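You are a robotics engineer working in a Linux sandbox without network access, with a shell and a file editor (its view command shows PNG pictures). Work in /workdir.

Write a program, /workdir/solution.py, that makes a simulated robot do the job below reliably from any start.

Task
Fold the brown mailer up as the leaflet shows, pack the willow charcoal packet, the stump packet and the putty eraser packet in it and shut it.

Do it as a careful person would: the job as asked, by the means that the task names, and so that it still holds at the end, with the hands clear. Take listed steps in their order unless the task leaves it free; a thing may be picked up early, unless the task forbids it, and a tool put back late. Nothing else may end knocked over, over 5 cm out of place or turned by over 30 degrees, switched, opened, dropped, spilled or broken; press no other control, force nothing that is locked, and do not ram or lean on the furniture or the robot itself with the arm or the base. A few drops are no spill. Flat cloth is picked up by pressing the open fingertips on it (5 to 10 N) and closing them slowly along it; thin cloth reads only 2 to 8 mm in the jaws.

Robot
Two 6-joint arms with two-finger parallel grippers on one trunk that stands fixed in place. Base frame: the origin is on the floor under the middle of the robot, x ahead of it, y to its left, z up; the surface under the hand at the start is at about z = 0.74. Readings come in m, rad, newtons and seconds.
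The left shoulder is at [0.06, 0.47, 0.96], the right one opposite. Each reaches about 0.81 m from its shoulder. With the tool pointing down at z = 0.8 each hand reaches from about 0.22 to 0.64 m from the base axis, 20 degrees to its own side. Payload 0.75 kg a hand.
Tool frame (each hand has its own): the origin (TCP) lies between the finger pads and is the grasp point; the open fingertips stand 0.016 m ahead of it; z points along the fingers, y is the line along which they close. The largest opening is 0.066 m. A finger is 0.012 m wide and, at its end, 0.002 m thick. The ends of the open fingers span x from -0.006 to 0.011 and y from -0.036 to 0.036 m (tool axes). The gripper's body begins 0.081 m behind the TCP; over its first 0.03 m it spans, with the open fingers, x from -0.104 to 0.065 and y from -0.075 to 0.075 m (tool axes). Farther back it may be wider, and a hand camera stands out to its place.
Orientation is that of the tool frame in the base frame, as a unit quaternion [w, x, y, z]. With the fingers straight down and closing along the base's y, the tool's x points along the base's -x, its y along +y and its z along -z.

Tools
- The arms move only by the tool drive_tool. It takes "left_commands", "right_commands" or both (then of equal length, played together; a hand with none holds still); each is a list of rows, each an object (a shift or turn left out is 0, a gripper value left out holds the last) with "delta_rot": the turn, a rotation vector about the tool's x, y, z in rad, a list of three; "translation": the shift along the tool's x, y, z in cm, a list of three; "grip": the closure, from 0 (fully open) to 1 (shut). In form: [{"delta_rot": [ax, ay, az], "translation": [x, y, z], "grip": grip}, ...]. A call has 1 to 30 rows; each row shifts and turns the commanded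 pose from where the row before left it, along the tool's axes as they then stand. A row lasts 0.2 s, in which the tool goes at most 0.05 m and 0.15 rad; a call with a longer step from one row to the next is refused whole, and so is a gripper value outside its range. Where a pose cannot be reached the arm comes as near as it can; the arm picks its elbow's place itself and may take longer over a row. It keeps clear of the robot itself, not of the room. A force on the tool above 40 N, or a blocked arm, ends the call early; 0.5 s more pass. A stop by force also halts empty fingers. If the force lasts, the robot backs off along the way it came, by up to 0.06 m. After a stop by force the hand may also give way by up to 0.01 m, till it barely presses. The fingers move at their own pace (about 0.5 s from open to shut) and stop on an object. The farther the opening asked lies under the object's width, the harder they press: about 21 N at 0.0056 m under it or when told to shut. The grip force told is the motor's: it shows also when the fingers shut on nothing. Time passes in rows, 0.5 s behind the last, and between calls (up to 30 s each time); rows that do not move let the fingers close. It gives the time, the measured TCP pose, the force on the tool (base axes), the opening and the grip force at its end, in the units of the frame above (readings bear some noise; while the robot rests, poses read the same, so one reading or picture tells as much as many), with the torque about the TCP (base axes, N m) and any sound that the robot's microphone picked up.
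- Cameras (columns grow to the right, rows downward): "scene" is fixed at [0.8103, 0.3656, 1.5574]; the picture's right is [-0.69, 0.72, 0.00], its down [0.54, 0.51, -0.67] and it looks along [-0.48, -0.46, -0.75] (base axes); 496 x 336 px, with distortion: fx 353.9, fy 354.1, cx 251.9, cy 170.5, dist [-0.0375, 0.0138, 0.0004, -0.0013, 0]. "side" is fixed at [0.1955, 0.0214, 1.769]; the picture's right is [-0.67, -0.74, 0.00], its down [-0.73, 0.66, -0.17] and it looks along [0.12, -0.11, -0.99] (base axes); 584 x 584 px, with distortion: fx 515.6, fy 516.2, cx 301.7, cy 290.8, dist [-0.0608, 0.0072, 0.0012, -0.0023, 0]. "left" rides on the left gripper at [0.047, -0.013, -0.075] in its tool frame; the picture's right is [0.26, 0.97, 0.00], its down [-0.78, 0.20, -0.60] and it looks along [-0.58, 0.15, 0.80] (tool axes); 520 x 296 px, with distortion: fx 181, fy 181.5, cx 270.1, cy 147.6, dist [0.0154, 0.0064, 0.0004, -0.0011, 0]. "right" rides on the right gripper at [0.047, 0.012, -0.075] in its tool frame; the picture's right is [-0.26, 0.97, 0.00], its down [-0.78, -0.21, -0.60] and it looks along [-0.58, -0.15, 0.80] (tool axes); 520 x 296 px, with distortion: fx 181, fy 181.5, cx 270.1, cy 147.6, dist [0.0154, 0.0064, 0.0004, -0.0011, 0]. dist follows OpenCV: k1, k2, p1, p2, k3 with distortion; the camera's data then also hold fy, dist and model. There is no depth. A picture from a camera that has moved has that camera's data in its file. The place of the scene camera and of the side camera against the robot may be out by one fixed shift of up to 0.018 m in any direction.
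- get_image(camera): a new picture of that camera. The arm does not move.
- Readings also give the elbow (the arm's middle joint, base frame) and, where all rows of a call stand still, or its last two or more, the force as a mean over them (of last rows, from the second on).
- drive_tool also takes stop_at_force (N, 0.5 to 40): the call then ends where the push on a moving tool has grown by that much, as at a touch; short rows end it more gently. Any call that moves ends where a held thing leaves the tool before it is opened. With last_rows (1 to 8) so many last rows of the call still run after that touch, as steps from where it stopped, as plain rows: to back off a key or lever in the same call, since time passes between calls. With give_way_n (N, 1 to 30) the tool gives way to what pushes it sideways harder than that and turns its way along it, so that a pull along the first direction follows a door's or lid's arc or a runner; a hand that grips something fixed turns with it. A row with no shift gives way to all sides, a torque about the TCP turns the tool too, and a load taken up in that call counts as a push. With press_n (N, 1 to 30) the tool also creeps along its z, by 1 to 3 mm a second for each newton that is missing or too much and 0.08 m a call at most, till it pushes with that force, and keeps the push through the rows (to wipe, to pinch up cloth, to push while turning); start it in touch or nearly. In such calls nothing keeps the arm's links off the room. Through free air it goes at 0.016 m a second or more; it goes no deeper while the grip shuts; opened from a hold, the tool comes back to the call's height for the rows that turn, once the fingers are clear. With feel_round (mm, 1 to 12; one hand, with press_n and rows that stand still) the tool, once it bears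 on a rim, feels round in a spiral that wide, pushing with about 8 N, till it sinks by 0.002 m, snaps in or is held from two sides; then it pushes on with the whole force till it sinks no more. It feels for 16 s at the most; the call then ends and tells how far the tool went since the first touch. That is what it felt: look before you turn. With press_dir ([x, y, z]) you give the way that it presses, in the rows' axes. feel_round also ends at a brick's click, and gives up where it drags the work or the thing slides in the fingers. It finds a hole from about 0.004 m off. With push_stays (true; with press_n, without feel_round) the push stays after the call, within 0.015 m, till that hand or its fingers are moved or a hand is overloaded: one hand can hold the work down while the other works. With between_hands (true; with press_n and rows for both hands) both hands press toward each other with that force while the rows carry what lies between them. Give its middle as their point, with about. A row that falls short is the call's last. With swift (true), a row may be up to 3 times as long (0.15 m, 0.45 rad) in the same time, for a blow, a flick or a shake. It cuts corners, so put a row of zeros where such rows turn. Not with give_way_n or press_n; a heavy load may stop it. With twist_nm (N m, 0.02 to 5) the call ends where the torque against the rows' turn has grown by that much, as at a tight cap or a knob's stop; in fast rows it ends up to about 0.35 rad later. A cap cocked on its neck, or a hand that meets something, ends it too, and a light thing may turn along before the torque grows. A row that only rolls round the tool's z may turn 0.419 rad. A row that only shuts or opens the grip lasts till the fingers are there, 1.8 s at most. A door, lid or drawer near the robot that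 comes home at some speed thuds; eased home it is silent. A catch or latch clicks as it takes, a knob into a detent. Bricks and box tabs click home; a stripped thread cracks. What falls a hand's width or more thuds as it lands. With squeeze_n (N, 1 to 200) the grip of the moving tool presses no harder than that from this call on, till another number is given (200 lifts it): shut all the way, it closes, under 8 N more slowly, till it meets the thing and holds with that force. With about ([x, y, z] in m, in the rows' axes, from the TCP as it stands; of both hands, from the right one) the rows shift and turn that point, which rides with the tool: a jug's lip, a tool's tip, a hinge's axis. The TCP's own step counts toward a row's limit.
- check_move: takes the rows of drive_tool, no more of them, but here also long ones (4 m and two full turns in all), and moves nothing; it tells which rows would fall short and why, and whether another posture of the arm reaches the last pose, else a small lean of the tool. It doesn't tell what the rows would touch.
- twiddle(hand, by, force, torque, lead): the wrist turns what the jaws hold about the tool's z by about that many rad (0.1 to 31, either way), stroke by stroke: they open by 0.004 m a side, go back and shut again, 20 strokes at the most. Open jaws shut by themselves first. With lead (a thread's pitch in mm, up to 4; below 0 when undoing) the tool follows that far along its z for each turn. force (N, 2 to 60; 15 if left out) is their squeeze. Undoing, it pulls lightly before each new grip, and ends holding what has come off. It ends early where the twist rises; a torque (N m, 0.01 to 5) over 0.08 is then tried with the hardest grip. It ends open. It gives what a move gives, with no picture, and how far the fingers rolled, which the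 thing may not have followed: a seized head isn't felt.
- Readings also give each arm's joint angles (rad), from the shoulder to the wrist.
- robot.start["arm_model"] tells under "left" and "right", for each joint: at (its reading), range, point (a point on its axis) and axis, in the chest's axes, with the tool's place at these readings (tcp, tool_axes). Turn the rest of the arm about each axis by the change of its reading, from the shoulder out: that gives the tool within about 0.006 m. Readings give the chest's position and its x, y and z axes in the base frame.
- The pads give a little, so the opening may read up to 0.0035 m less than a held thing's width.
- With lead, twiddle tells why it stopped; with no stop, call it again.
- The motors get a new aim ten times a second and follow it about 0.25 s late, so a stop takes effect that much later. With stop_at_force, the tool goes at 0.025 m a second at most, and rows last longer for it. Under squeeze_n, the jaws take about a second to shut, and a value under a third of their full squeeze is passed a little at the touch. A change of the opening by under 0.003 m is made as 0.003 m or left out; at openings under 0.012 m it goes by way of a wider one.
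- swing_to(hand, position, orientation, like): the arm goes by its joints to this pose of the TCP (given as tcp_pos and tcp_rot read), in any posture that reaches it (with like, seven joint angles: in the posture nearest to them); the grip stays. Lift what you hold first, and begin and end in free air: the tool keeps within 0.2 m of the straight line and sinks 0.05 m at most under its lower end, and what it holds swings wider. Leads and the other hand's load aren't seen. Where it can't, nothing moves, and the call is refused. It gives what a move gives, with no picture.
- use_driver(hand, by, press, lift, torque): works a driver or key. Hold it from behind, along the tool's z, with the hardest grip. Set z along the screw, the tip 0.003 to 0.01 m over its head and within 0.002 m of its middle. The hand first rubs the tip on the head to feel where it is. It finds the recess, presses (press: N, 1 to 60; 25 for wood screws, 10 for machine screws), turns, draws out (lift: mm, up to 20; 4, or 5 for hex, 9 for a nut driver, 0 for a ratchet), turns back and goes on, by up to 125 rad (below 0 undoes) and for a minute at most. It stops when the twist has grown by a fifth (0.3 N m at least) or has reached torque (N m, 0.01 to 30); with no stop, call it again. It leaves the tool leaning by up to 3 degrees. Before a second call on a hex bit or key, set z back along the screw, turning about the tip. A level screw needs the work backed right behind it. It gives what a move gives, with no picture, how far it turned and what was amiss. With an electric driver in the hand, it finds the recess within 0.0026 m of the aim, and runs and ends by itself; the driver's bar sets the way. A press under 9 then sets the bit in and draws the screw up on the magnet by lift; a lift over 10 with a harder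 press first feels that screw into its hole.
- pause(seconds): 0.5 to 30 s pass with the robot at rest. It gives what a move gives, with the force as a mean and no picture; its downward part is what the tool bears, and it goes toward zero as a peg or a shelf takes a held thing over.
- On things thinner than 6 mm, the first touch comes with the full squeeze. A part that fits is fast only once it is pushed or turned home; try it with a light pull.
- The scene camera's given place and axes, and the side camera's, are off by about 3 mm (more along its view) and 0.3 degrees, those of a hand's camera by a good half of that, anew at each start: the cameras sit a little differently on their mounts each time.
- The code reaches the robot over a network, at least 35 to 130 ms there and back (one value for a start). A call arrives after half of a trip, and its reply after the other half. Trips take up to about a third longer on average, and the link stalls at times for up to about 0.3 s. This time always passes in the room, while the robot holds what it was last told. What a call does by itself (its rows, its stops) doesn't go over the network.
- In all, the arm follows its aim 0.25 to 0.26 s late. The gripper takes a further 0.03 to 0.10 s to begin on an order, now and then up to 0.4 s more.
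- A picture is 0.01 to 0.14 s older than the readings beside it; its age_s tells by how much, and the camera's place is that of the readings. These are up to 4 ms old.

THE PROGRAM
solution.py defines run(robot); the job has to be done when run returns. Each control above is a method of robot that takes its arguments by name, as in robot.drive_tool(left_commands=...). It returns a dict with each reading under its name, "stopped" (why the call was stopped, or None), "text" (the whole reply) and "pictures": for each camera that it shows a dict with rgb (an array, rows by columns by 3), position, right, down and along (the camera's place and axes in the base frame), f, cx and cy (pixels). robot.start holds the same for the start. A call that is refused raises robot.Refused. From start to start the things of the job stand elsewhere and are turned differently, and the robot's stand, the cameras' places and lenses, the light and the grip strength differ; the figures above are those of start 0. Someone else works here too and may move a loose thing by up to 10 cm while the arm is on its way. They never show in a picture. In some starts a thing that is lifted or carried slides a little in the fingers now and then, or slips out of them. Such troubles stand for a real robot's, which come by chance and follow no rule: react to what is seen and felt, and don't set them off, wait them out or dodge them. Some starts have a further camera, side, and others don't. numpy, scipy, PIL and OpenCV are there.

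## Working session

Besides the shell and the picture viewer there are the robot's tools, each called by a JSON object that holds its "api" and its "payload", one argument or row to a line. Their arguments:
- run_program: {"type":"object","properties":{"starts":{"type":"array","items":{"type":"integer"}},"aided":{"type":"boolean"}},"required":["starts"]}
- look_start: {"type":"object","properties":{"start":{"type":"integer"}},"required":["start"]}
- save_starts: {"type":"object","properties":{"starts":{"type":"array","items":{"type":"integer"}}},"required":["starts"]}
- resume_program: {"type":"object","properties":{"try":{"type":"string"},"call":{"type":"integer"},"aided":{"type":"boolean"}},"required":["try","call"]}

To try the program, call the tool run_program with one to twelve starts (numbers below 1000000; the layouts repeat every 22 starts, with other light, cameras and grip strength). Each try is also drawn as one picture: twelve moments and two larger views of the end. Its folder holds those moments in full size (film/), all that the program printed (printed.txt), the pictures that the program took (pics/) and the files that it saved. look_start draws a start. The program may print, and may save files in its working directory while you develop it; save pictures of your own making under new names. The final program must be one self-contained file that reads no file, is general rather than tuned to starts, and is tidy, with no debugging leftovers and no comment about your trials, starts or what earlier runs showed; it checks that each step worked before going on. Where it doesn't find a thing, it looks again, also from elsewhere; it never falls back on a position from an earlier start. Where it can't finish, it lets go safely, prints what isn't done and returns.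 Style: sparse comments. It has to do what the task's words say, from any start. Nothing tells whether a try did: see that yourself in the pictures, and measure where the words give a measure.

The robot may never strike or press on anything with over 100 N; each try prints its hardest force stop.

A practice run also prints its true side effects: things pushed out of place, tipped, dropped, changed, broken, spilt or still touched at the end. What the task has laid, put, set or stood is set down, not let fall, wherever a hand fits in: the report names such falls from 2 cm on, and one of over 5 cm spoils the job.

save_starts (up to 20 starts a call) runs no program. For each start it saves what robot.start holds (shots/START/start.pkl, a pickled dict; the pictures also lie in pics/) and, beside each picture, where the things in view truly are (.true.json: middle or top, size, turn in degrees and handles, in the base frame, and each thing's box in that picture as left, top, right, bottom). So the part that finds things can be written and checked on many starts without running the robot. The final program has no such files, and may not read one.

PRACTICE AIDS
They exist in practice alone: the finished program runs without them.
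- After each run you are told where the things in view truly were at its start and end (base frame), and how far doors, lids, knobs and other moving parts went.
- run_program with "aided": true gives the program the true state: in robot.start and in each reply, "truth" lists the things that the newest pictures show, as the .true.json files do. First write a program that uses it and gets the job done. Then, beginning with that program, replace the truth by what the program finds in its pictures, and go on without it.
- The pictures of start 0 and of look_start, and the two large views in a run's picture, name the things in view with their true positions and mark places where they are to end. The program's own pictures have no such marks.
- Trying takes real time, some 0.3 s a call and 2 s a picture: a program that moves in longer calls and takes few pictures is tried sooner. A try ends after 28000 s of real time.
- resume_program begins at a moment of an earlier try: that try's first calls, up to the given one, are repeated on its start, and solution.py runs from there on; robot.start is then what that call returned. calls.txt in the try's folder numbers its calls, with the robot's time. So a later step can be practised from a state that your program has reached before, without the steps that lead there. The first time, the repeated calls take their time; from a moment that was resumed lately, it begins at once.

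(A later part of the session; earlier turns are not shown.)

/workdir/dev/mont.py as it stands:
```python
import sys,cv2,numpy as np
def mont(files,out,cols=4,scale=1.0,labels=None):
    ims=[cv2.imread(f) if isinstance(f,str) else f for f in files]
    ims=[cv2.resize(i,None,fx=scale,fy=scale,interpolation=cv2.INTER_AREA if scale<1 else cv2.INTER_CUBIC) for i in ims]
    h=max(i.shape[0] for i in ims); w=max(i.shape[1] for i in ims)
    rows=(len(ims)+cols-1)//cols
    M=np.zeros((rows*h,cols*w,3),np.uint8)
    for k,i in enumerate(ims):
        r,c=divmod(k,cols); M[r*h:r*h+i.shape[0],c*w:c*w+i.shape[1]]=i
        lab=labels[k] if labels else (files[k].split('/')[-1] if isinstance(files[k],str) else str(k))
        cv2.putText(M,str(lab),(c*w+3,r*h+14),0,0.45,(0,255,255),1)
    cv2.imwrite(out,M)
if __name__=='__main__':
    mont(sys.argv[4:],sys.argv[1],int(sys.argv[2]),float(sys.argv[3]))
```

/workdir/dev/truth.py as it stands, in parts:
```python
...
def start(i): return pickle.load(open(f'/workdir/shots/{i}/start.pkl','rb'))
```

```bash
cd /workdir; ls runs/003_start0 runs/003_start0/pics runs/003_start0/film; head -c 3000 runs/003_start0/printed.txt; cut -c1-200 runs/003_start0/calls.txt | head -20; cat runs/003_start0/pics/*right.json | head -c 1000
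```

```text
runs/003_start0:
calls.txt
film
film.png
pics
printed.txt
solution.py
test.txt

runs/003_start0/film:
00_0s.png
01_7s.png
02_7s.png
03_7s.png
04_12s.png
05_18s.png
06_18s.png
07_24s.png
08_29s.png
09_33s.png
10_33s.png
11_33s.png

runs/003_start0/pics:
000_left.json
000_left.png
000_right.json
000_right.png
000_scene.json
000_scene.png
000_side.json
000_side.png
007_side.json
007_side.png
008_scene.json
008_scene.png
010_right.json
010_right.png
012_right.json
012_right.png
014_right.json
014_right.png
017_right.json
017_right.png
019_right.json
019_right.png
021_right.json
021_right.png
023_right.json
023_right.png
026_right.json
026_right.png
029_left.json
029_left.png
032_left.json
032_left.png
034_left.json
034_left.png
036_left.json
036_left.png
039_left.json
039_left.png
041_left.json
041_left.png
043_left.json
043_left.png
044_scene.json
044_scene.png
/workdir/runs/003_start0 ['.link', 'solution.py', 'printed.txt', 'pics']
['brown mailer', 'willow charcoal packet', 'brown mailer inside', 'stump packet', 'putty eraser packet', 'brown mailer back wall', 'brown mailer right outer wall', 'brown mailer right back ear', 'brown mailer front wall', 'brown mailer right wall top', 'brown mailer right front ear', 'brown mailer lid', 'brown mailer left back ear', 'brown mailer left outer wall', 'brown mailer right lid wing', 'brown mailer right inner wall']
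left cmd [0.34 0.35 1.  ] err mm [ 0.4 -2.  -0.3] deg [-0.46  0.    0.  ] [10.5, -4.8, 0.5] 2.4 None []
t: 2.4
left_tcp_pos: [0.3404, 0.348, 0.9997]
left_tcp_rot: [0.0, 0.0, 1.0, -0.004]
left_contact_force: [10.5, -4.8, 0.5]
left_ft_torque: [-0.02, -0.38, -0.02]
left_gripper_width: 0.066
left_grip_force: 0.0
left_joint angles: [0.405, -0.155, 0.0, 1.948, 0.009, 1.346, 0.403]
left_elbow: [0.071, 0.4651, 1.2658]
right_tcp_pos: [0.4259, -0.2835, 1.0352]
right_tcp_rot: [-0.008, -0.002, 1.0, -0.003]
right_contact_force: [0.1, -0.3, 0.1]
right_ft_torque: [0.08, 0.06, 0.04]
right_gripper_width: 0.066
right_grip_force: 0.0
right_joint angles: [0.469, 0.185, 0.0, 1.414, 0.002, 1.559, 0.466]
right_elbow: [0.1619, -0.4179, 1.244]
left joints allow a turn about the tool's z of: [3.316, -2.618]
chest position: [0.0003, -0.0, 0.96]
chest axes: [[1.0, 0.0, 0.0], [0.0, 1.0, 0.0], [0.0, 0.0, 1.0]]
dict_keys(['stopped', 'text', 't', 'left_tcp_pos', 'left_tcp_rot', 'left_contact_force', 'left_ft_torque', 'left_gripper_width', 'left_grip_force', 'left_joint angles', 'left_elbow', 'right_tcp_pos', 'right_tcp_rot', 'right_contact_force', 'right_ft_torque', 'right_gripper_width', 'right_grip_force', 'right_joint angles', 'right_elbow', "left joints allow a turn about the tool's z of", 'chest position', 'chest axes', 'truth', 'pictures'])
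left cmd [0.34 0.35 1.  ] err mm [-0.3 -1.4 -0.7] deg [-0.46  0.11 -0.11] [9.4, -4.7, 0.7] 3.2 None []
left cmd [0.34 0.35 1.  ] err mm [-0.4 -1.3 -0.7] deg [-0.46  0.11 -0.11] [8.9, -3.5, 0.8] 4.0 None []
left cmd [0.34 0.35 1.  ] err mm [-0.5 -1.2 -0.7] deg [-0.46  0.23 -0.11] [7.9, -3.8, -0.2] 4.7 None []
right cmd [ 0.4  -0.45  1.05] err mm [ 1.3 -1.9 -3.8] deg [ 0.34  0.23 -0.11] [10.8, 0.5, 1.8] 6.5 None []
taken
dict_keys(['stopped', 'text', 'taken', 'truth', 'pictures'])
right cmd [ 0.66 -0.25  1.  ] err mm [-50.7 -39.8  11.3] deg [ 0.35  2.2  -0.08] [-6.4, -2.2, 0.8] 9.4 None []
right cmd [ 0.66 -0.16  1.  ] err mm [ -53.1 -119.9    9.7] deg [0.46 2.2  0.04] [-4.1, -1.8, 1.1] 10.3 None []
right cmd [ 0.66 -0.07  1.  ] err mm [ -54.  -207.5    9.3] deg [ 0.25  2.2  -0.21] [-2.6, -1.7, 1.8] 11.2 None []
right cmd [0.66 0.02 1.  ] err mm [ -55.2 -293.4    9.1] deg [ 0.35  2.2  -0.08] [-3.1, -2.2, 2.5] 12.1 None []
right cmd [0.61 0.02 0.9 ] err mm [ -56.7 -292.6    1.3] deg [-0.1   3.35 -0.12] [18.5, 7.6, -1.7] 13.7 None []
right cmd [ 0.61 -0.07  0.9 ] err mm [ -57.2 -290.9    2.5] deg [ 0.15  3.35 -0.45] [17.8, 3.7, -0.3] 15.2 None [1 2.4 s drive_tool
2 3.2 s drive_tool
3 4.0 s drive_tool
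4 4.7 s drive_tool
5 6.5 s drive_tool
6 6.6 s get_image
7 6.7 s get_image
8 9.4 s drive_tool
9 9.5 s get_image
10 10.3 s drive_tool
11 10.4 s get_image
12 11.2 s drive_tool
13 11.3 s get_image
14 12.1 s drive_tool
15 12.2 s get_image
16 13.7 s drive_tool
17 13.8 s get_image
18 15.2 s drive_tool
19 15.3 s get_image
20 16.5 s drive_tool
{"position": [0.3789, -0.2699, 1.1106], "right": [0.2529, 0.9675, -0.0087], "down": [0.7852, -0.1999, 0.5861], "along": [0.5653, -0.1551, -0.8102], "f": 181.0, "cx": 270.1, "cy": 147.6, "fy": 181.5, "dist": [0.0154, 0.0064, 0.0004, -0.0011, 0], "model": "radial", "age_s": 0.03}{"position": [0.5515, -0.2765, 1.0789], "right": [0.2546, 0.9661, 0.0417], "down": [0.6865, -0.2109, 0.6959], "along": [0.6811, -0.1485, -0.7169], "f": 181.0, "cx": 270.1, "cy": 147.6, "fy": 181.5, "dist": [0.0154, 0.0064, 0.0004, -0.0011, 0], "model": "radial", "age_s": 0.026}{"position": [0.549, -0.2669, 1.0771], "right": [0.2534, 0.9665, 0.041], "down": [0.6867, -0.2095, 0.6961], "along": [0.6813, -0.1482, -0.7169], "f": 181.0, "cx": 270.1, "cy": 147.6, "fy": 181.5, "dist": [0.0154, 0.0064, 0.0004, -0.0011, 0], "model": "radial", "age_s": 0.05}{"position": [0.5479, -0.2643, 1.0769], "right": [0.2556, 0.9659, 0.0404], "down": [0.6869, -0.211, 0.6955], "along": [0.6803, -0.15, -0.7174], "f": 181.0, "cx": 270.1, 
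```

View /workdir/runs/003_start0/film.png

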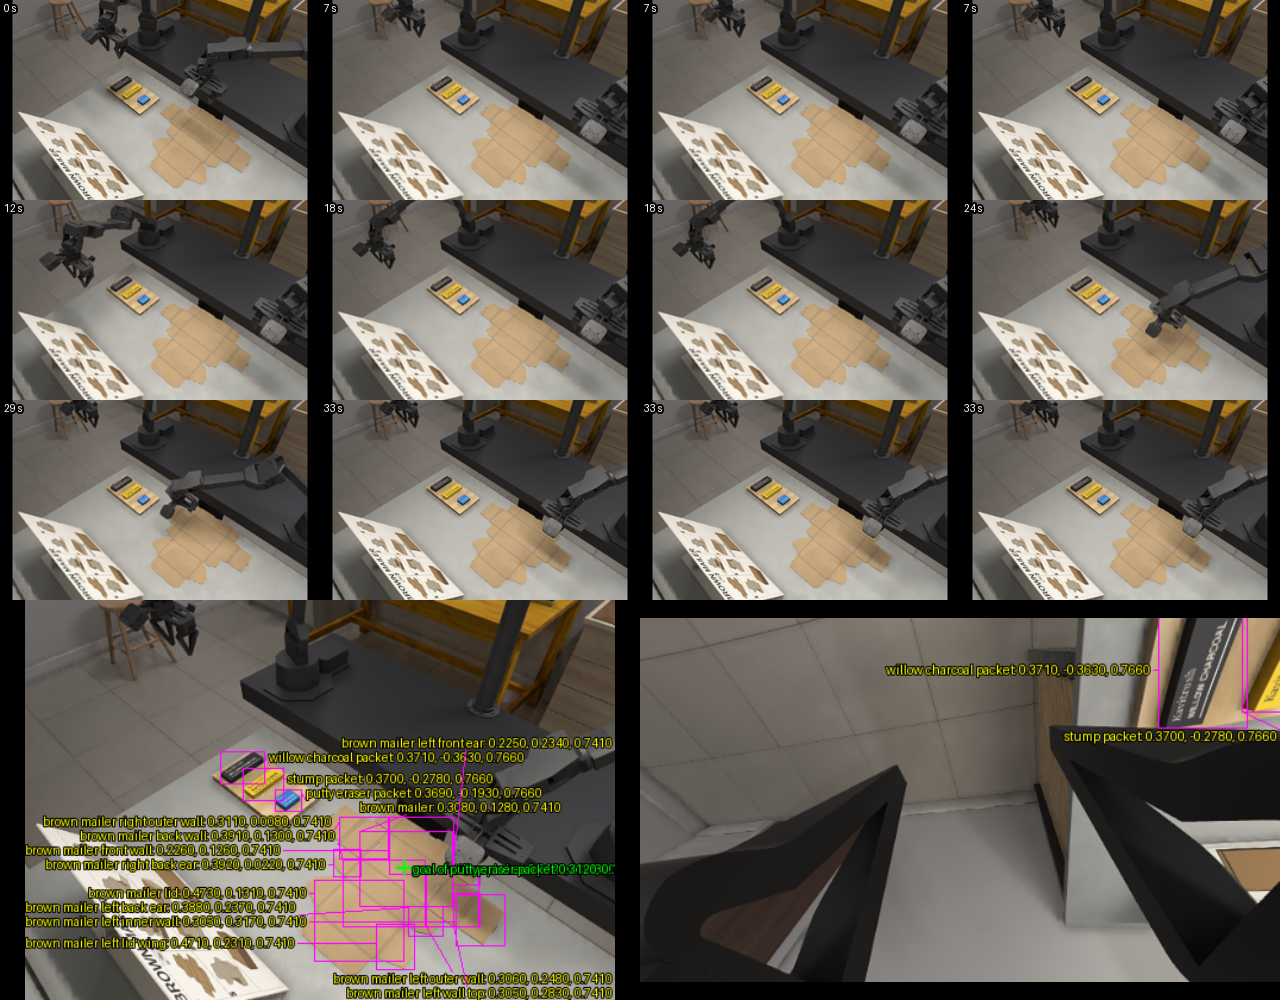

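```bash
cd /workdir; P=runs/003_start0/pics; python3 dev/mont.py v/a.png 2 1.6 $P/017_right.png $P/029_left.png $P/032_left.png $P/034_left.png $P/039_left.png $P/043_left.png; python3 dev/mont.py v/b.png 1 2.4 $P/007_side.png
```

```text
(no output)
```

View /workdir/v/a.png

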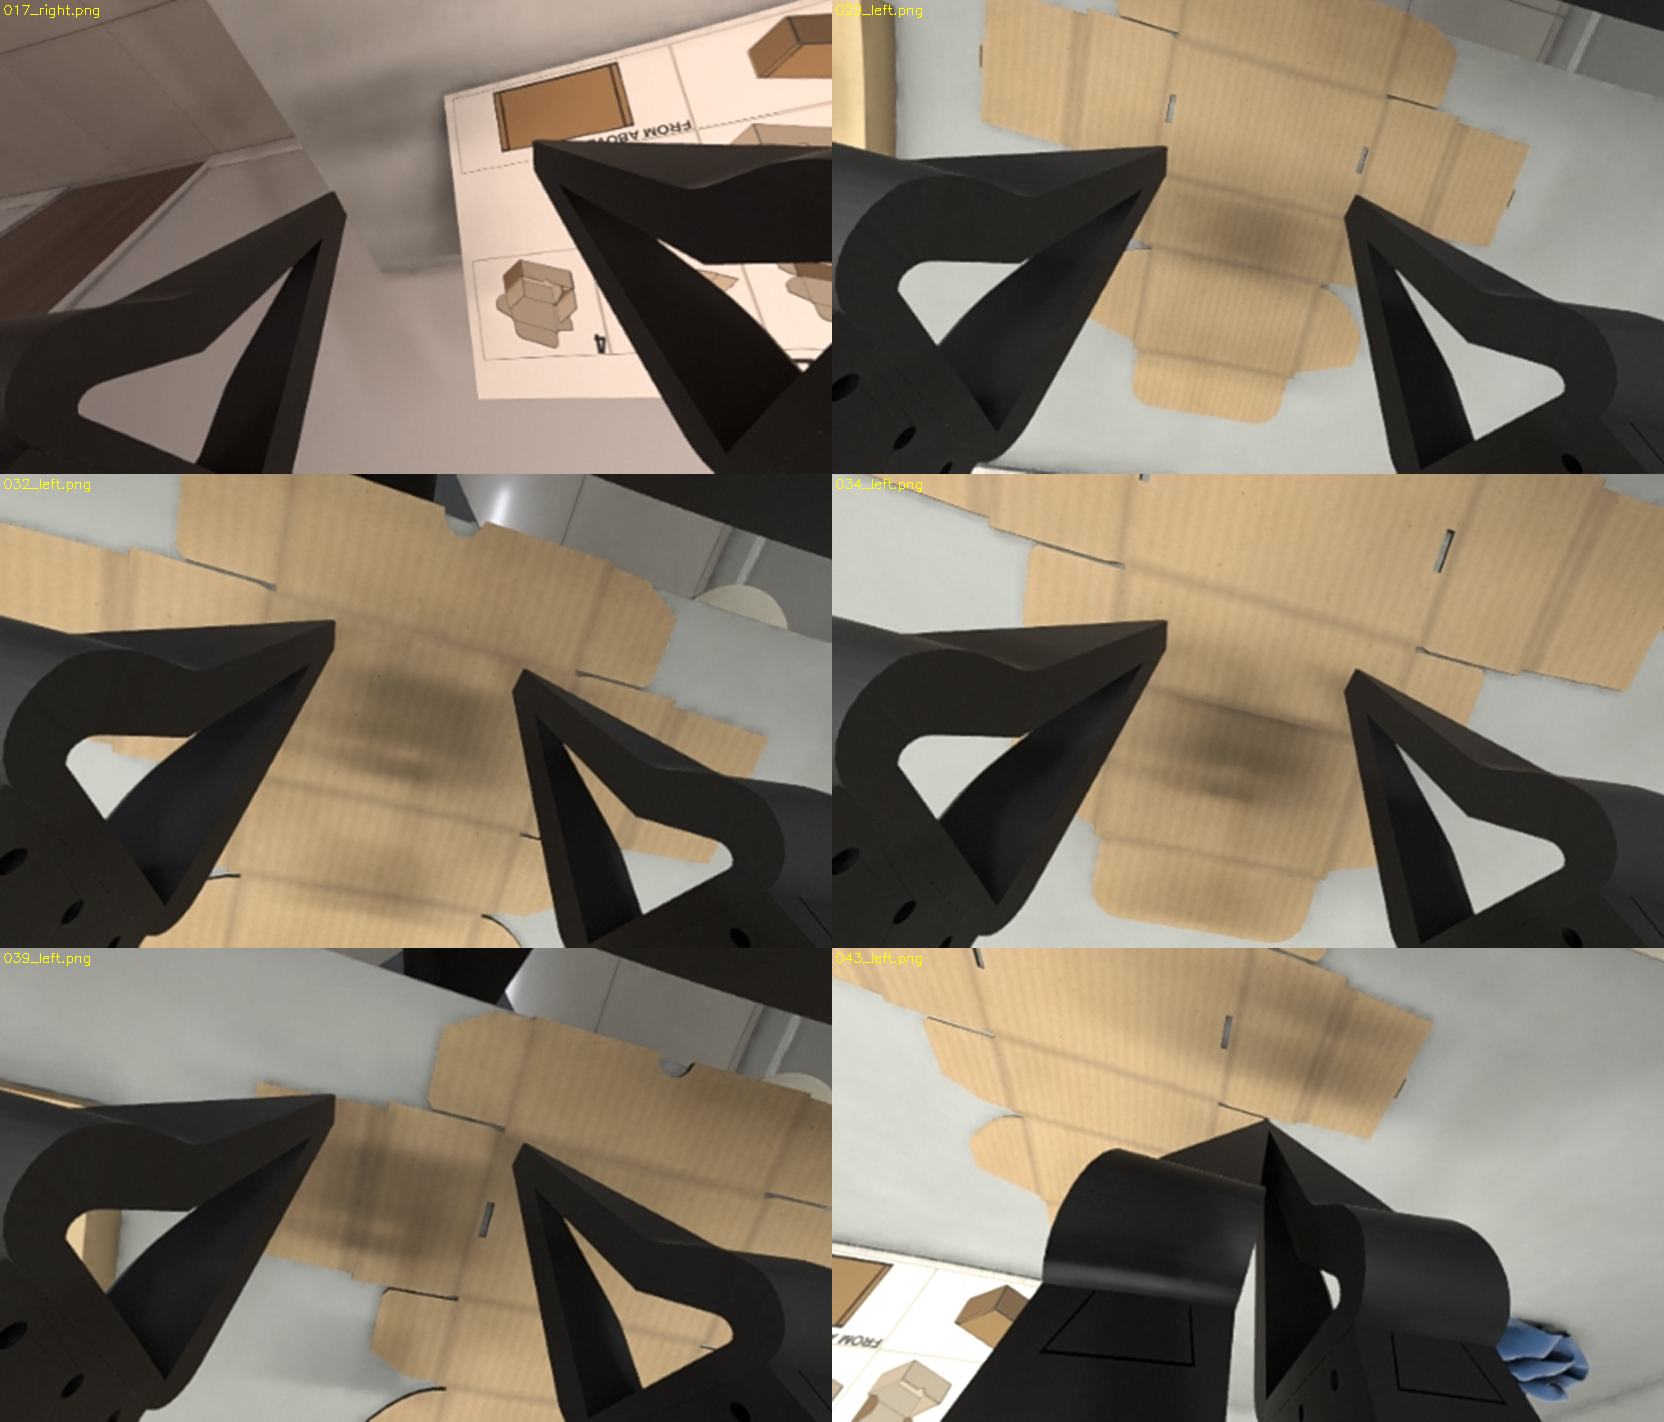

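```bash
cd /workdir; cat > dev/cam.py <<'E'
import json,cv2,numpy as np
from scipy.spatial.transform import Rotation as Rot
def load(path):
    c=json.load(open(path+'.json')); c={k:(np.array(v) if isinstance(v,list) else v) for k,v in c.items()}
    c['rgb']=cv2.imread(path+'.png')[:,:,::-1].copy(); return c
def camR(c):
    R=np.array([c['right'],c['down'],c['along']]).T
    u,_,vt=np.linalg.svd(R); return u@vt
def proj(c,P,R=None,p=None):
    R=camR(c) if R is None else R; p=c['position'] if p is None else p
    X=(np.asarray(P)-p)@R; x=X[...,0]/X[...,2]; y=X[...,1]/X[...,2]
    k1,k2,p1,p2,k3=c['dist']; r2=x*x+y*y; s=1+k1*r2+k2*r2*r2+k3*r2**3
    return np.stack([c['f']*(x*s+2*p1*x*y+p2*(r2+2*x*x))+c['cx'],c['fy']*(y*s+p1*(r2+2*y*y)+2*p2*x*y)+c['cy']],-1)
def ray(c,uv,R=None):
    R=camR(c) if R is None else R
    K=np.array([[c['f'],0,c['cx']],[0,c['fy'],c['cy']],[0,0,1]])
    n=cv2.undistortPoints(np.array(uv,float).reshape(-1,1,2),K,np.array(c['dist'],float)).reshape(-1,2)
    return np.c_[n,np.ones(len(n))]@R.T
def onplane(c,uv,z,R=None,p=None):
    d=ray(c,uv,R); p=c['position'] if p is None else p
    return p+d*((z-p[2])/d[:,2])[:,None]
def rect(c,ctr,yaw,z,ur,vr,res,R=None,p=None):
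    us=np.arange(ur[1],ur[0],-res); vs=np.arange(vr[1],vr[0],-res)
    V,U=np.meshgrid(vs,us); a=np.radians(yaw)
    P=np.stack([ctr[0]+U*np.cos(a)-V*np.sin(a),ctr[1]+U*np.sin(a)+V*np.cos(a),U*0+z],-1)
    m=proj(c,P,R,p).astype(np.float32)
    return cv2.remap(c['rgb'],m[...,0],m[...,1],cv2.INTER_CUBIC)
E
python3 - <<'E'
import sys; sys.path.insert(0,'dev')
from cam import *
c=load('runs/003_start0/pics/007_side')
im=rect(c,(0.308,0.128),1.1,0.743,(-0.16,0.30),(-0.26,0.26),0.0004)[:,:,::-1].copy()
for u in range(-150,300,50):
    y=int((300-u)/0.4); cv2.line(im,(0,y),(15,y),(0,0,255)); cv2.putText(im,str(u),(18,y+4),0,0.4,(0,0,255))
for v in range(-250,260,50):
    x=int((260-v)/0.4); cv2.line(im,(x,0),(x,15),(0,0,255)); cv2.putText(im,str(v),(x-10,28),0,0.4,(0,0,255))
cv2.imwrite('v/a.png',im)
E
```

```text
(no output)
```

View /workdir/v/a.png

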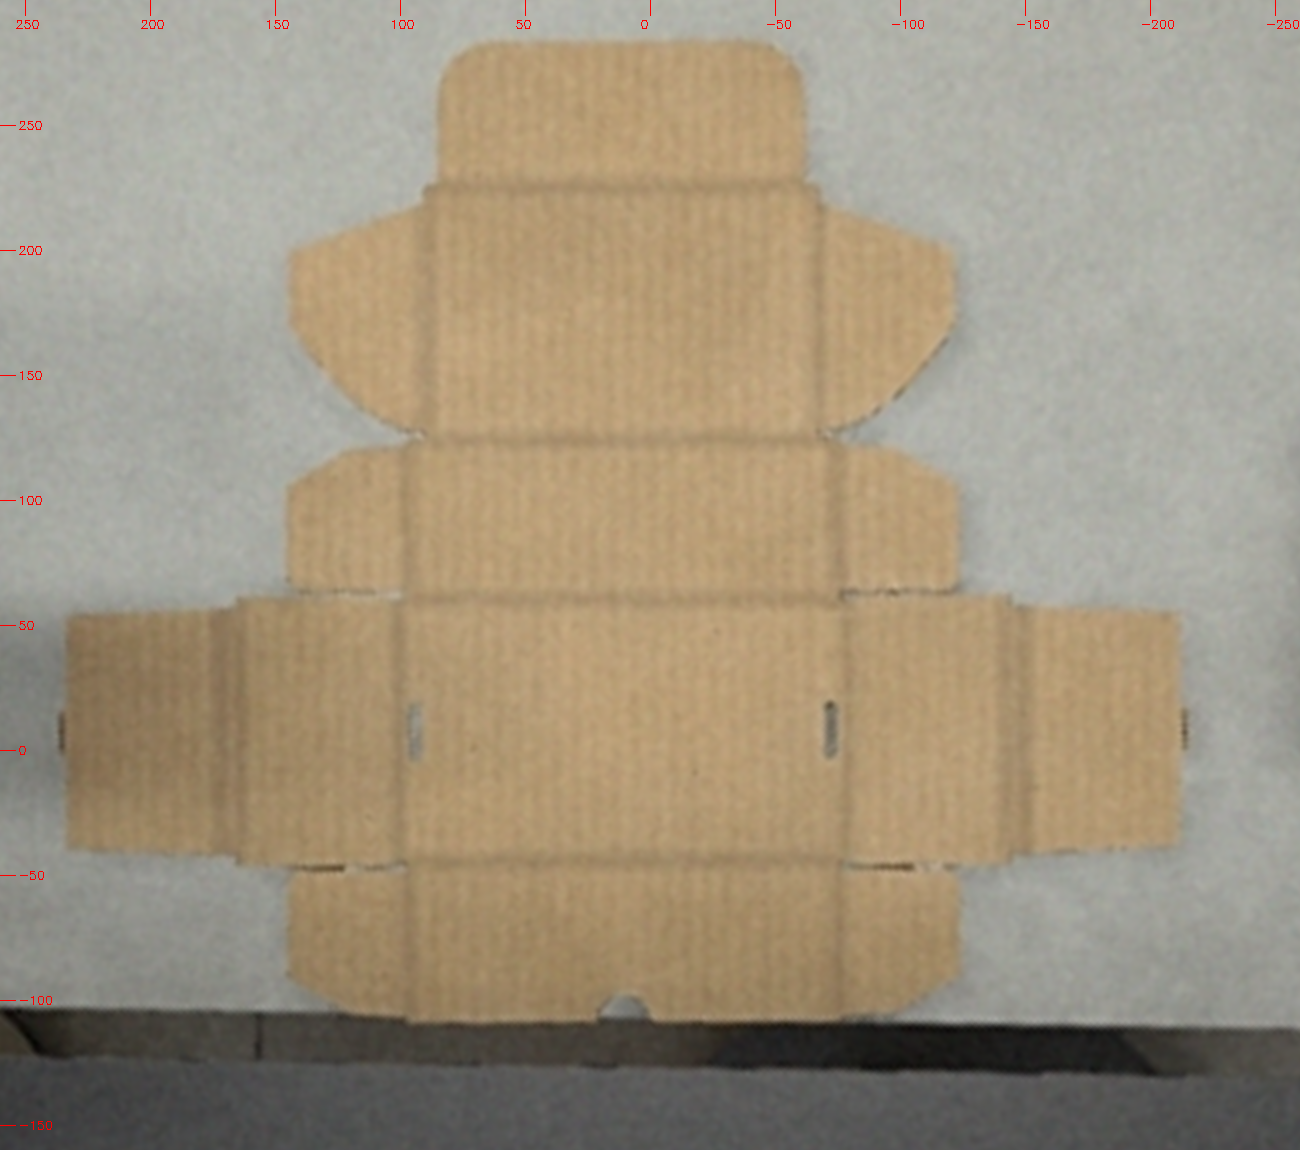

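```bash
cd /workdir; cat > dev/blank.py <<'E'
import numpy as np,cv2
from cam import *
from scipy.ndimage import map_coordinates, gaussian_filter
from scipy.optimize import least_squares
HALF=[(-115,10),(-115,86.5),(-111,86.5),(-110.5,110),(-96,133),(-55,133),(-55,87),(-53,87),(-53,152.5),(-49,152.5),(-46.5,220),(-8.5,220),(8.5,220),(46.5,220),(49,152.5),(53,152.5),(53,87),(55,87),(55,133),(96,133),(110.5,110),(112,86),(115,79),(118,82),(125,98),(137,113),(150,125),(162,131.7),(187.7,131.7),(207.5,78),(215,78),(215,72.3),(252,72.3),(262,69.6),(269,62.3),(272,52)]
OUT=np.array(HALF+[(u,-v) for u,v in HALF[::-1]])/1000
def samples(step=0.004):
    P=[];N=[]
    for a,b in zip(OUT[:-1],OUT[1:]):
        L=np.linalg.norm(b-a)
        if L<0.009 or (abs(abs(a[0])-0.054)<0.002 and abs(abs(b[0])-0.054)<0.002) or abs(a[0])==abs(b[0])==0.0085: continue
        n=max(1,int((L-0.004)/step)); d=(b-a)/L
        for t in (np.arange(n)+.5)/n*(L-0.004)+0.002: P.append(a+t*d); N.append([-d[1],d[0]])
    return np.array(P),np.array(N)
def chroma(rgb):
    f=gaussian_filter(rgb.astype(np.float32),(0.7,0.7,0))
    return (f[...,0]-f[...,2])/(f.sum(2)+30), f.mean(2)
def fitcam(c,ctr,yaw,verbose=False,R=None,p=None,ranges=(30,20,12,6,4,3)):
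    a=np.radians(yaw); M=np.array([[np.cos(a),-np.sin(a)],[np.sin(a),np.cos(a)]])
    P,N=samples(); W=np.c_[P@M.T+ctr,np.full(len(P),0.7425)]; Wn=np.c_[N@M.T,np.zeros(len(P))]
    ch,lum=chroma(c['rgb']); R=camR(c) if R is None else R; p=c['position'].copy() if p is None else p
    h,w=ch.shape
    for rg in ranges:
        uv=proj(c,W,R,p); T=np.c_[-Wn[:,1],Wn[:,0],Wn[:,2]]
        t=proj(c,W+T*1e-3,R,p)-uv; n=np.c_[t[:,1],-t[:,0]]; n/=np.linalg.norm(n,axis=1)[:,None]
        n*=np.sign(((proj(c,W+Wn*1e-3,R,p)-uv)*n).sum(1))[:,None]
        s=np.arange(-rg-2,rg+2.01,0.5); Q=uv[:,None]+n[:,None]*s[None,:,None]
        C=map_coordinates(ch,[Q[...,1],Q[...,0]],order=1,cval=np.nan); L=map_coordinates(lum,[Q[...,1],Q[...,0]],order=1,cval=0)
        g=C[:,:-6]-C[:,6:]; g[np.isnan(g)|(L[:,6:]<75)|(L[:,:-6]<75)]=0
        k=g.argmax(1); gm=g.max(1); ok=(gm>0.05)&(((W-p)@R)[:,2]>0.02)&(k>0)&(k<g.shape[1]-1)
        i=np.arange(len(k)); k=np.clip(k,1,g.shape[1]-2); d=(g[i,k+1]-g[i,k-1])/(2*(2*g[i,k]-g[i,k+1]-g[i,k-1])+1e-9)
        tgt=uv+n*(s[k+3]+0.5*d)[:,None]
        f=lambda x:((proj(c,W[ok],Rot.from_rotvec(x[:3]).as_matrix()@R,p+x[3:])-tgt[ok])*n[ok]).sum(1)
        o=least_squares(f,np.zeros(6),loss='cauchy',f_scale=max(0.5,rg/6))
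        R=Rot.from_rotvec(o.x[:3]).as_matrix()@R; p=p+o.x[3:]
    return R,p,ok.sum(),np.median(abs(o.fun))
E
python3 - <<'E'
import sys,glob; sys.path.insert(0,'dev')
from blank import *
from mont import mont
np.set_printoptions(precision=1,suppress=True)
ims=[]
for f in sorted(glob.glob('runs/003_start0/pics/*left.png')):
    c=load(f[:-4]); R,p,n,e=fitcam(c,np.array([0.3083,0.128]),1.15)
    dR=R@camR(c).T
    ax=np.array([[0.26,0.97,0],[-0.78,0.20,-0.60],[-0.58,0.15,0.80]]).T
    Rt=camR(c)@np.linalg.inv(ax); off=-Rt@np.array([0.047,-0.013,-0.075])+Rt[:,2]*0.016
    print(f[-12:],n,round(e,2),'cam',(p-c['position'])*1000,'rot',np.degrees(Rot.from_matrix(dR).as_rotvec()),'tip',(p+dR@off-c['position']-off)*1000)
    a=np.radians(1.15); M=np.array([[np.cos(a),-np.sin(a)],[np.sin(a),np.cos(a)]])
    im=rect(c,(0.3083,0.128),1.15,0.7425,(-0.13,0.29),(-0.24,0.24),0.0006,R,p)[:,:,::-1].copy()
    pts=np.c_[(0.24-OUT[:,1])/0.0006,(0.29-OUT[:,0])/0.0006]
    cv2.polylines(im,[np.round(pts*16).astype(np.int32)],True,(0,0,255),1,cv2.LINE_AA,4); ims.append(im)
mont([ims[i] for i in (1,3,5,7)],'v/a.png',2)
E
```

```text
000_left.png 199 0.12 cam [-1.6  1.9  6. ] rot [-3.5  1.6  0.8] tip [-4.3 -3.1  4. ]
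029_left.png 200 0.18 cam [0.7 2.7 5.5] rot [-3.8  0.8  1.8] tip [-1.1 -4.   4.8]
032_left.png 118 0.17 cam [ 0.7 -0.7  5.4] rot [-3.1  0.7  2.7] tip [-1.1 -6.1  4.7]
034_left.png 117 0.2 cam [0.7 3.  4.9] rot [-3.9  0.5  2.1] tip [-0.5 -3.8  4.3]
036_left.png 108 0.23 cam [ 7.7  0.6 19.4] rot [-5.7 -2.1  1.2] tip [11.3 -9.7 18.7]
039_left.png 110 0.23 cam [1.1 0.4 7.3] rot [-3.6  1.4  2.1] tip [-1.9 -5.9  6.5]
041_left.png 80 0.2 cam [-4.7 -1.8  1.2] rot [-2.2 -1.5  2.7] tip [-2.6 -5.5  0.9]
043_left.png 108 0.15 cam [-1.2 -0.6  4.6] rot [-3.1  0.8  2. ] tip [-2.9 -4.1  3.4]
```

View /workdir/v/a.png

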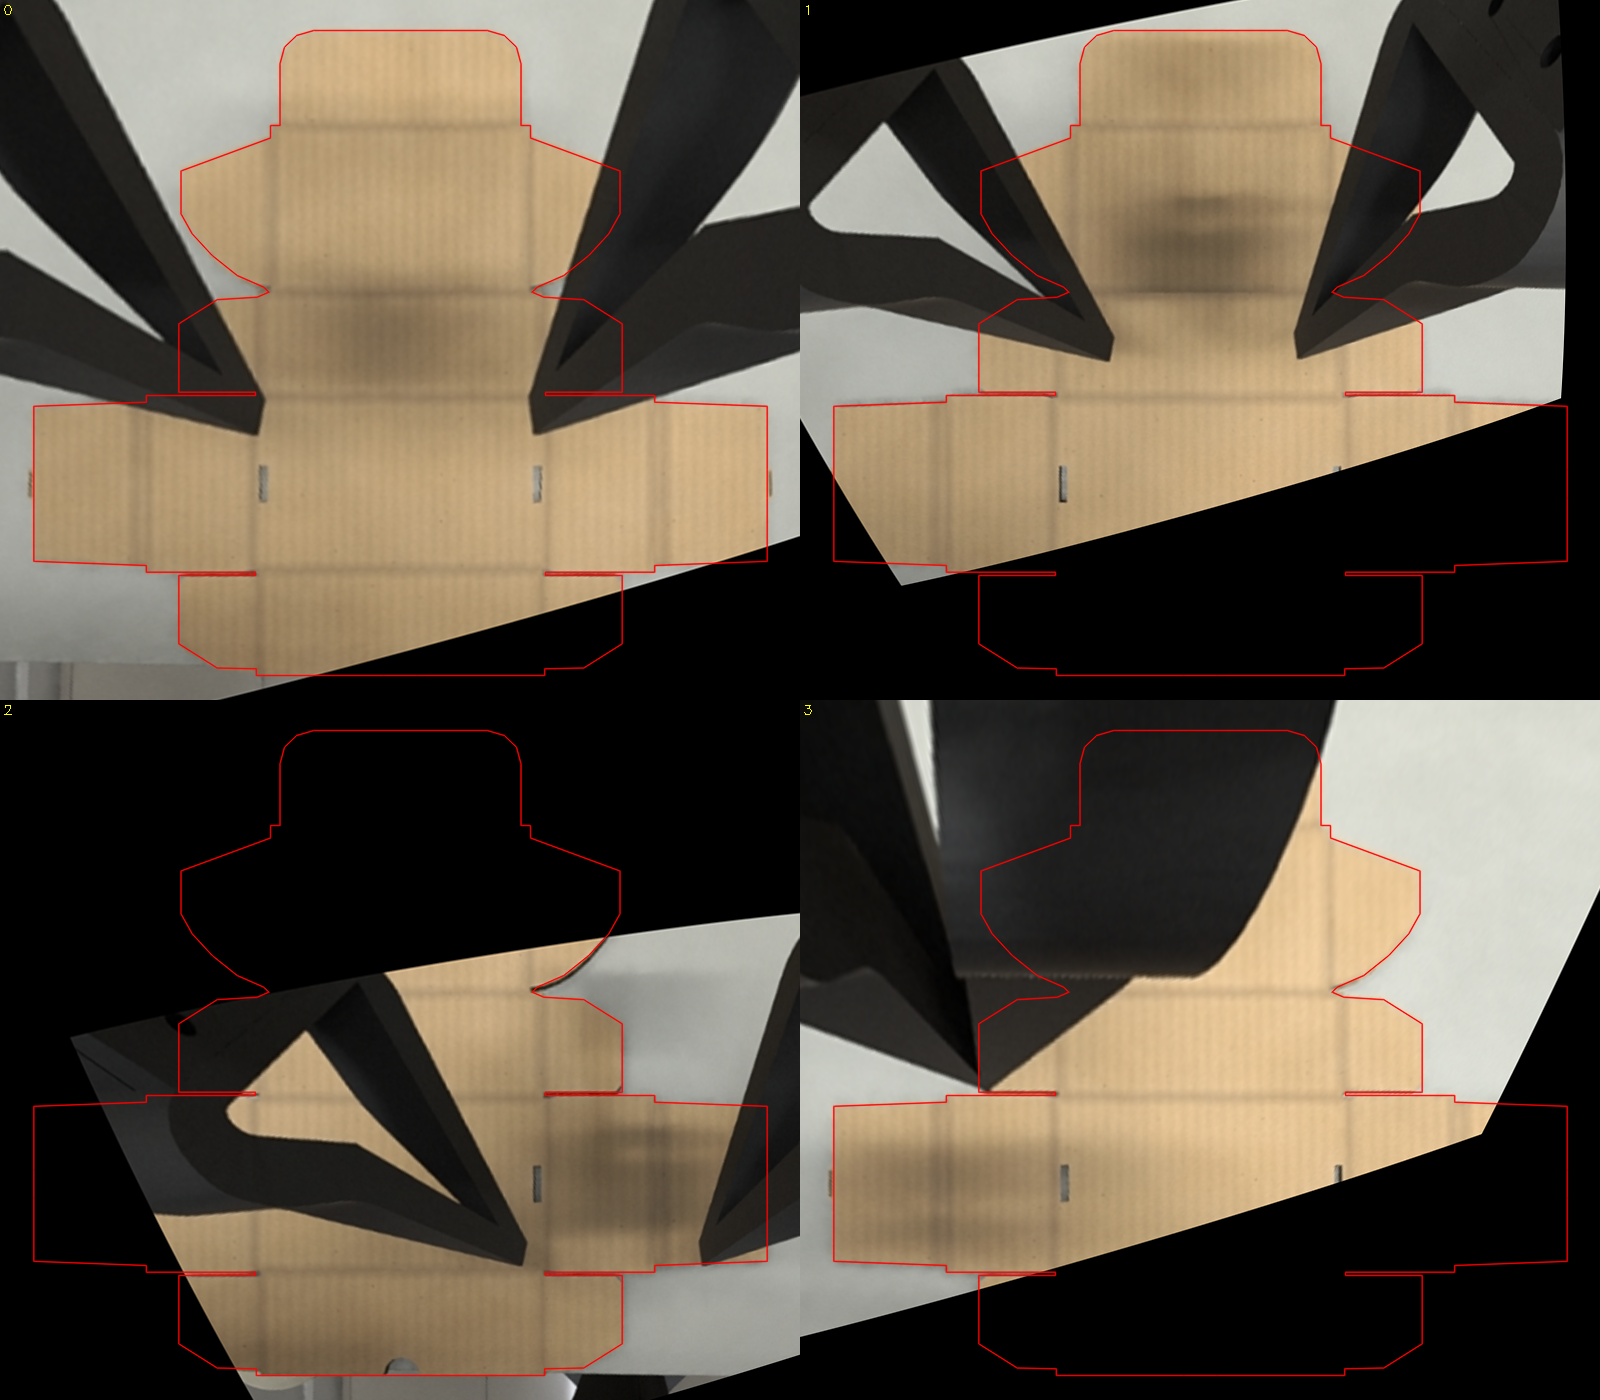

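```bash
cd /workdir; cat > dev/kin.py <<'E'
import numpy as np
from scipy.spatial.transform import Rotation as Rot
def R_of(q): return Rot.from_quat([q[1],q[2],q[3],q[0]]).as_matrix()
def rx(a): c,s=np.cos(a),np.sin(a); return np.array([[1,0,0],[0,c,-s],[0,s,c]])
def ry(a): c,s=np.cos(a),np.sin(a); return np.array([[c,0,s],[0,1,0],[-s,0,c]])
def rz(a): c,s=np.cos(a),np.sin(a); return np.array([[c,-s,0],[s,c,0],[0,0,1]])
SH={'left':np.array([0.06,0.47,0.96]),'right':np.array([0.06,-0.47,0.96])}
SG={'left':-1,'right':1}
L1,A1,L2,L3=0.30585,0.19595,0.3,0.1997
T0=np.array([[0,0,1],[0,1,0],[-1,0,0.]])
def six(h,j):
    s=SG[h]; return np.array([s*j[0],j[1],j[3],s*j[4],j[5],s*j[6]])
def fk(h,q,frames=False):
    R1=rz(q[0]); R2=R1@ry(q[1]); e=SH[h]+R2@np.array([L1*np.sin(A1),0,L1*np.cos(A1)])
    R3=R2@ry(q[2]-np.pi/2); w=e+R3[:,0]*L2
    R4=R3@rx(q[3]); R5=R4@ry(q[4]); R6=R5@rx(q[5])
    if frames: return [(SH[h],R1[:,2]),(SH[h],R1[:,1]),(e,R1[:,1]),(w,R3[:,0]),(w,R4[:,1]),(w,R5[:,0])]
    return w+R6[:,0]*L3,R6@T0
def ik(h,p,R):
    w=p-R[:,2]*L3-SH[h]; q0=np.arctan2(w[1],w[0]); r=np.hypot(w[0],w[1]); d=np.linalg.norm(w)
    if d>L1+L2-0.004: return None
    a=np.arctan2(r,w[2])-np.arccos((L1**2+d*d-L2**2)/(2*L1*d)); q1=a-A1
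    q2=np.pi-np.arccos((L1**2+L2**2-d*d)/(2*L1*L2))+A1
    M=(rz(q0)@ry(q1+q2-np.pi/2)).T@R@T0.T
    q4=np.arccos(np.clip(M[0,0],-1,1)); q3=np.arctan2(M[1,0],-M[2,0]); q5=np.arctan2(M[0,1],M[0,2])
    return np.array([q0,q1,q2,q3,q4,q5])
def lean(az,tilt,roll=0):
    "fingers point along azimuth az, tilt deg from straight down; roll 0: hand camera on the lower/rear side"
    return rz(np.radians(az))@ry(-np.radians(tilt))@np.diag([-1.,1,-1])@rz(np.radians(roll))
E
python3 - <<'E'
import sys; sys.path.insert(0,'dev')
from kin import *; from truth import *; from cam import *
np.set_printoptions(precision=4,suppress=True)
for i in (0,1,35):
  s=start(i)
  for h in ('left','right'):
    q=six(h,s['arm_model'][h]['at']); p,R=fk(h,q)
    print(p-s[h+'_tcp_pos'],np.degrees(Rot.from_matrix(R@R_of(s[h+'_tcp_rot']).T).as_rotvec()),ik(h,p,R)-q)
def tri(obs):
    A=0;b=0
    for c,uv in obs:
        d=ray(c,[uv])[0]; d/=np.linalg.norm(d); M=np.eye(3)-np.outer(d,d); A=A+M; b=b+M@c['position']
    return np.linalg.solve(A,b)
a=load('shots/0/pics/000_scene'); b=load('shots/0/pics/000_side')
print('platform corner',tri([(a,(183,74)),(b,(544,165))]))
print('leaflet bottom right',onplane(b,[(606/2.4,265/2.4),(237/2.4,575/2.4)],0.745))
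print('leaflet top right',tri([(a,(9,188)),(b,(172,-45))]))
E
```

```text
[-0.      0.0001 -0.0001] [ 0.0356  0.0603 -0.0507] [ 0. -0.  0. -0. -0.  0.]
[-0.0002 -0.0001  0.0002] [ 0.0718 -0.0007  0.0068] [ 0.  0.  0.  0. -0.  0.]
[-0.0002  0.      0.    ] [ 0.0391  0.1144 -0.0374] [ 0.  0. -0.  0.  0.  0.]
[-0.0001 -0.0001 -0.    ] [0.0281 0.0287 0.0397] [ 0.  0. -0.  0.  0.  0.]
[-0.0002 -0.     -0.0001] [-0.032   0.1176  0.0039] [-0.  0.  0. -0. -0. -0.]
[-0.0001  0.      0.0001] [0.0125 0.08   0.0092] [ 0. -0. -0.  0.  0.  0.]
platform corner [ 0.1763 -0.5962  0.8334]
leaflet bottom right [[ 0.6892 -0.2804  0.745 ]
 [ 0.6849  0.1447  0.745 ]]
leaflet top right [ 0.8331 -0.2673  1.0459]
```

```bash
cd /workdir; cat > solution.py <<'E'
import sys; sys.path.insert(0,'/workdir/dev')
import numpy as np, pickle, time
from kin import *
def run(robot):
    r=robot.start; T={t['name']:t for t in r['truth']}; c=np.array(T['brown mailer']['centre'])
    rng=np.random.default_rng(1); log=[]
    def swing(h,p,R):
        q=Rot.from_matrix(R).as_quat(); j=ik(h,p,R); s=SG[h]
        o=robot.swing_to(hand=h,position=[float(x) for x in p],orientation=[float(q[3]),*map(float,q[:3])],like=[float(x) for x in (s*j[0],j[1],0,j[2],s*j[3],j[4],s*j[5])])
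        return o
    park={'left':(np.array([0.36,0.5,1.0]),lean(0,0)),'right':(np.array([0.36,-0.5,1.0]),lean(0,0))}
    for h in park: swing(h,*park[h])
    for h in ('left','right'):
        n=0
        while n<22:
            az0=np.degrees(np.arctan2(*(c-SH[h])[1::-1]))
            R=lean(az0+rng.uniform(-60,60),rng.uniform(0,50),rng.uniform(-120,120))
            al=R@np.array([-0.58,0,0.8]); 
            if al[2]>-0.55: continue
            cam=c+[0.06,0,0]+rng.uniform(-.03,.03,3)*[1,1,0]-(al*0.8+R[:,2]*0.2)*rng.uniform(0.22,0.3)
            p=cam-R@np.array([0.047,0,-0.075]); j=ik(h,p,R)
            if j is None or j[4]<0.3 or j[4]>2 or abs(j[5])>2.8 or p[2]<0.86 or p[0]<0.27 or p[0]>0.52: continue
            t=time.time()
            try: o=swing(h,p,R)
            except robot.Refused as e: print('refused',e); continue
            t1=time.time(); o2=robot.pause(seconds=0.5); im=robot.get_image(camera=h); n+=1
            print(h,np.round(j,2),np.round((np.array(o2[h+'_tcp_pos'])-p)*1000,1),o['t'],round(t1-t,2),round(time.time()-t1,2))
            log.append((h,p,R,o2,im['pictures'][h]))
        swing(h,*park[h])
    # leaflet
    for y in (0.07,-0.02):
        for x,z in ((0.60,0.93),):
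            h='left'; p=np.array([x,y+0.1,z]); R=lean(-20,25,0)
            if ik(h,p,R) is not None: swing(h,p,R); robot.get_image(camera=h)
    swing('left',*park['left'])
    for y in (-0.2,-0.13):
        h='right'; p=np.array([0.6,y,0.93]); R=lean(20,25,0)
        if ik(h,p,R) is not None: swing(h,p,R); robot.get_image(camera=h)
    pickle.dump((T,log),open('log.pkl','wb'))
E
```

```text
(no output)
```

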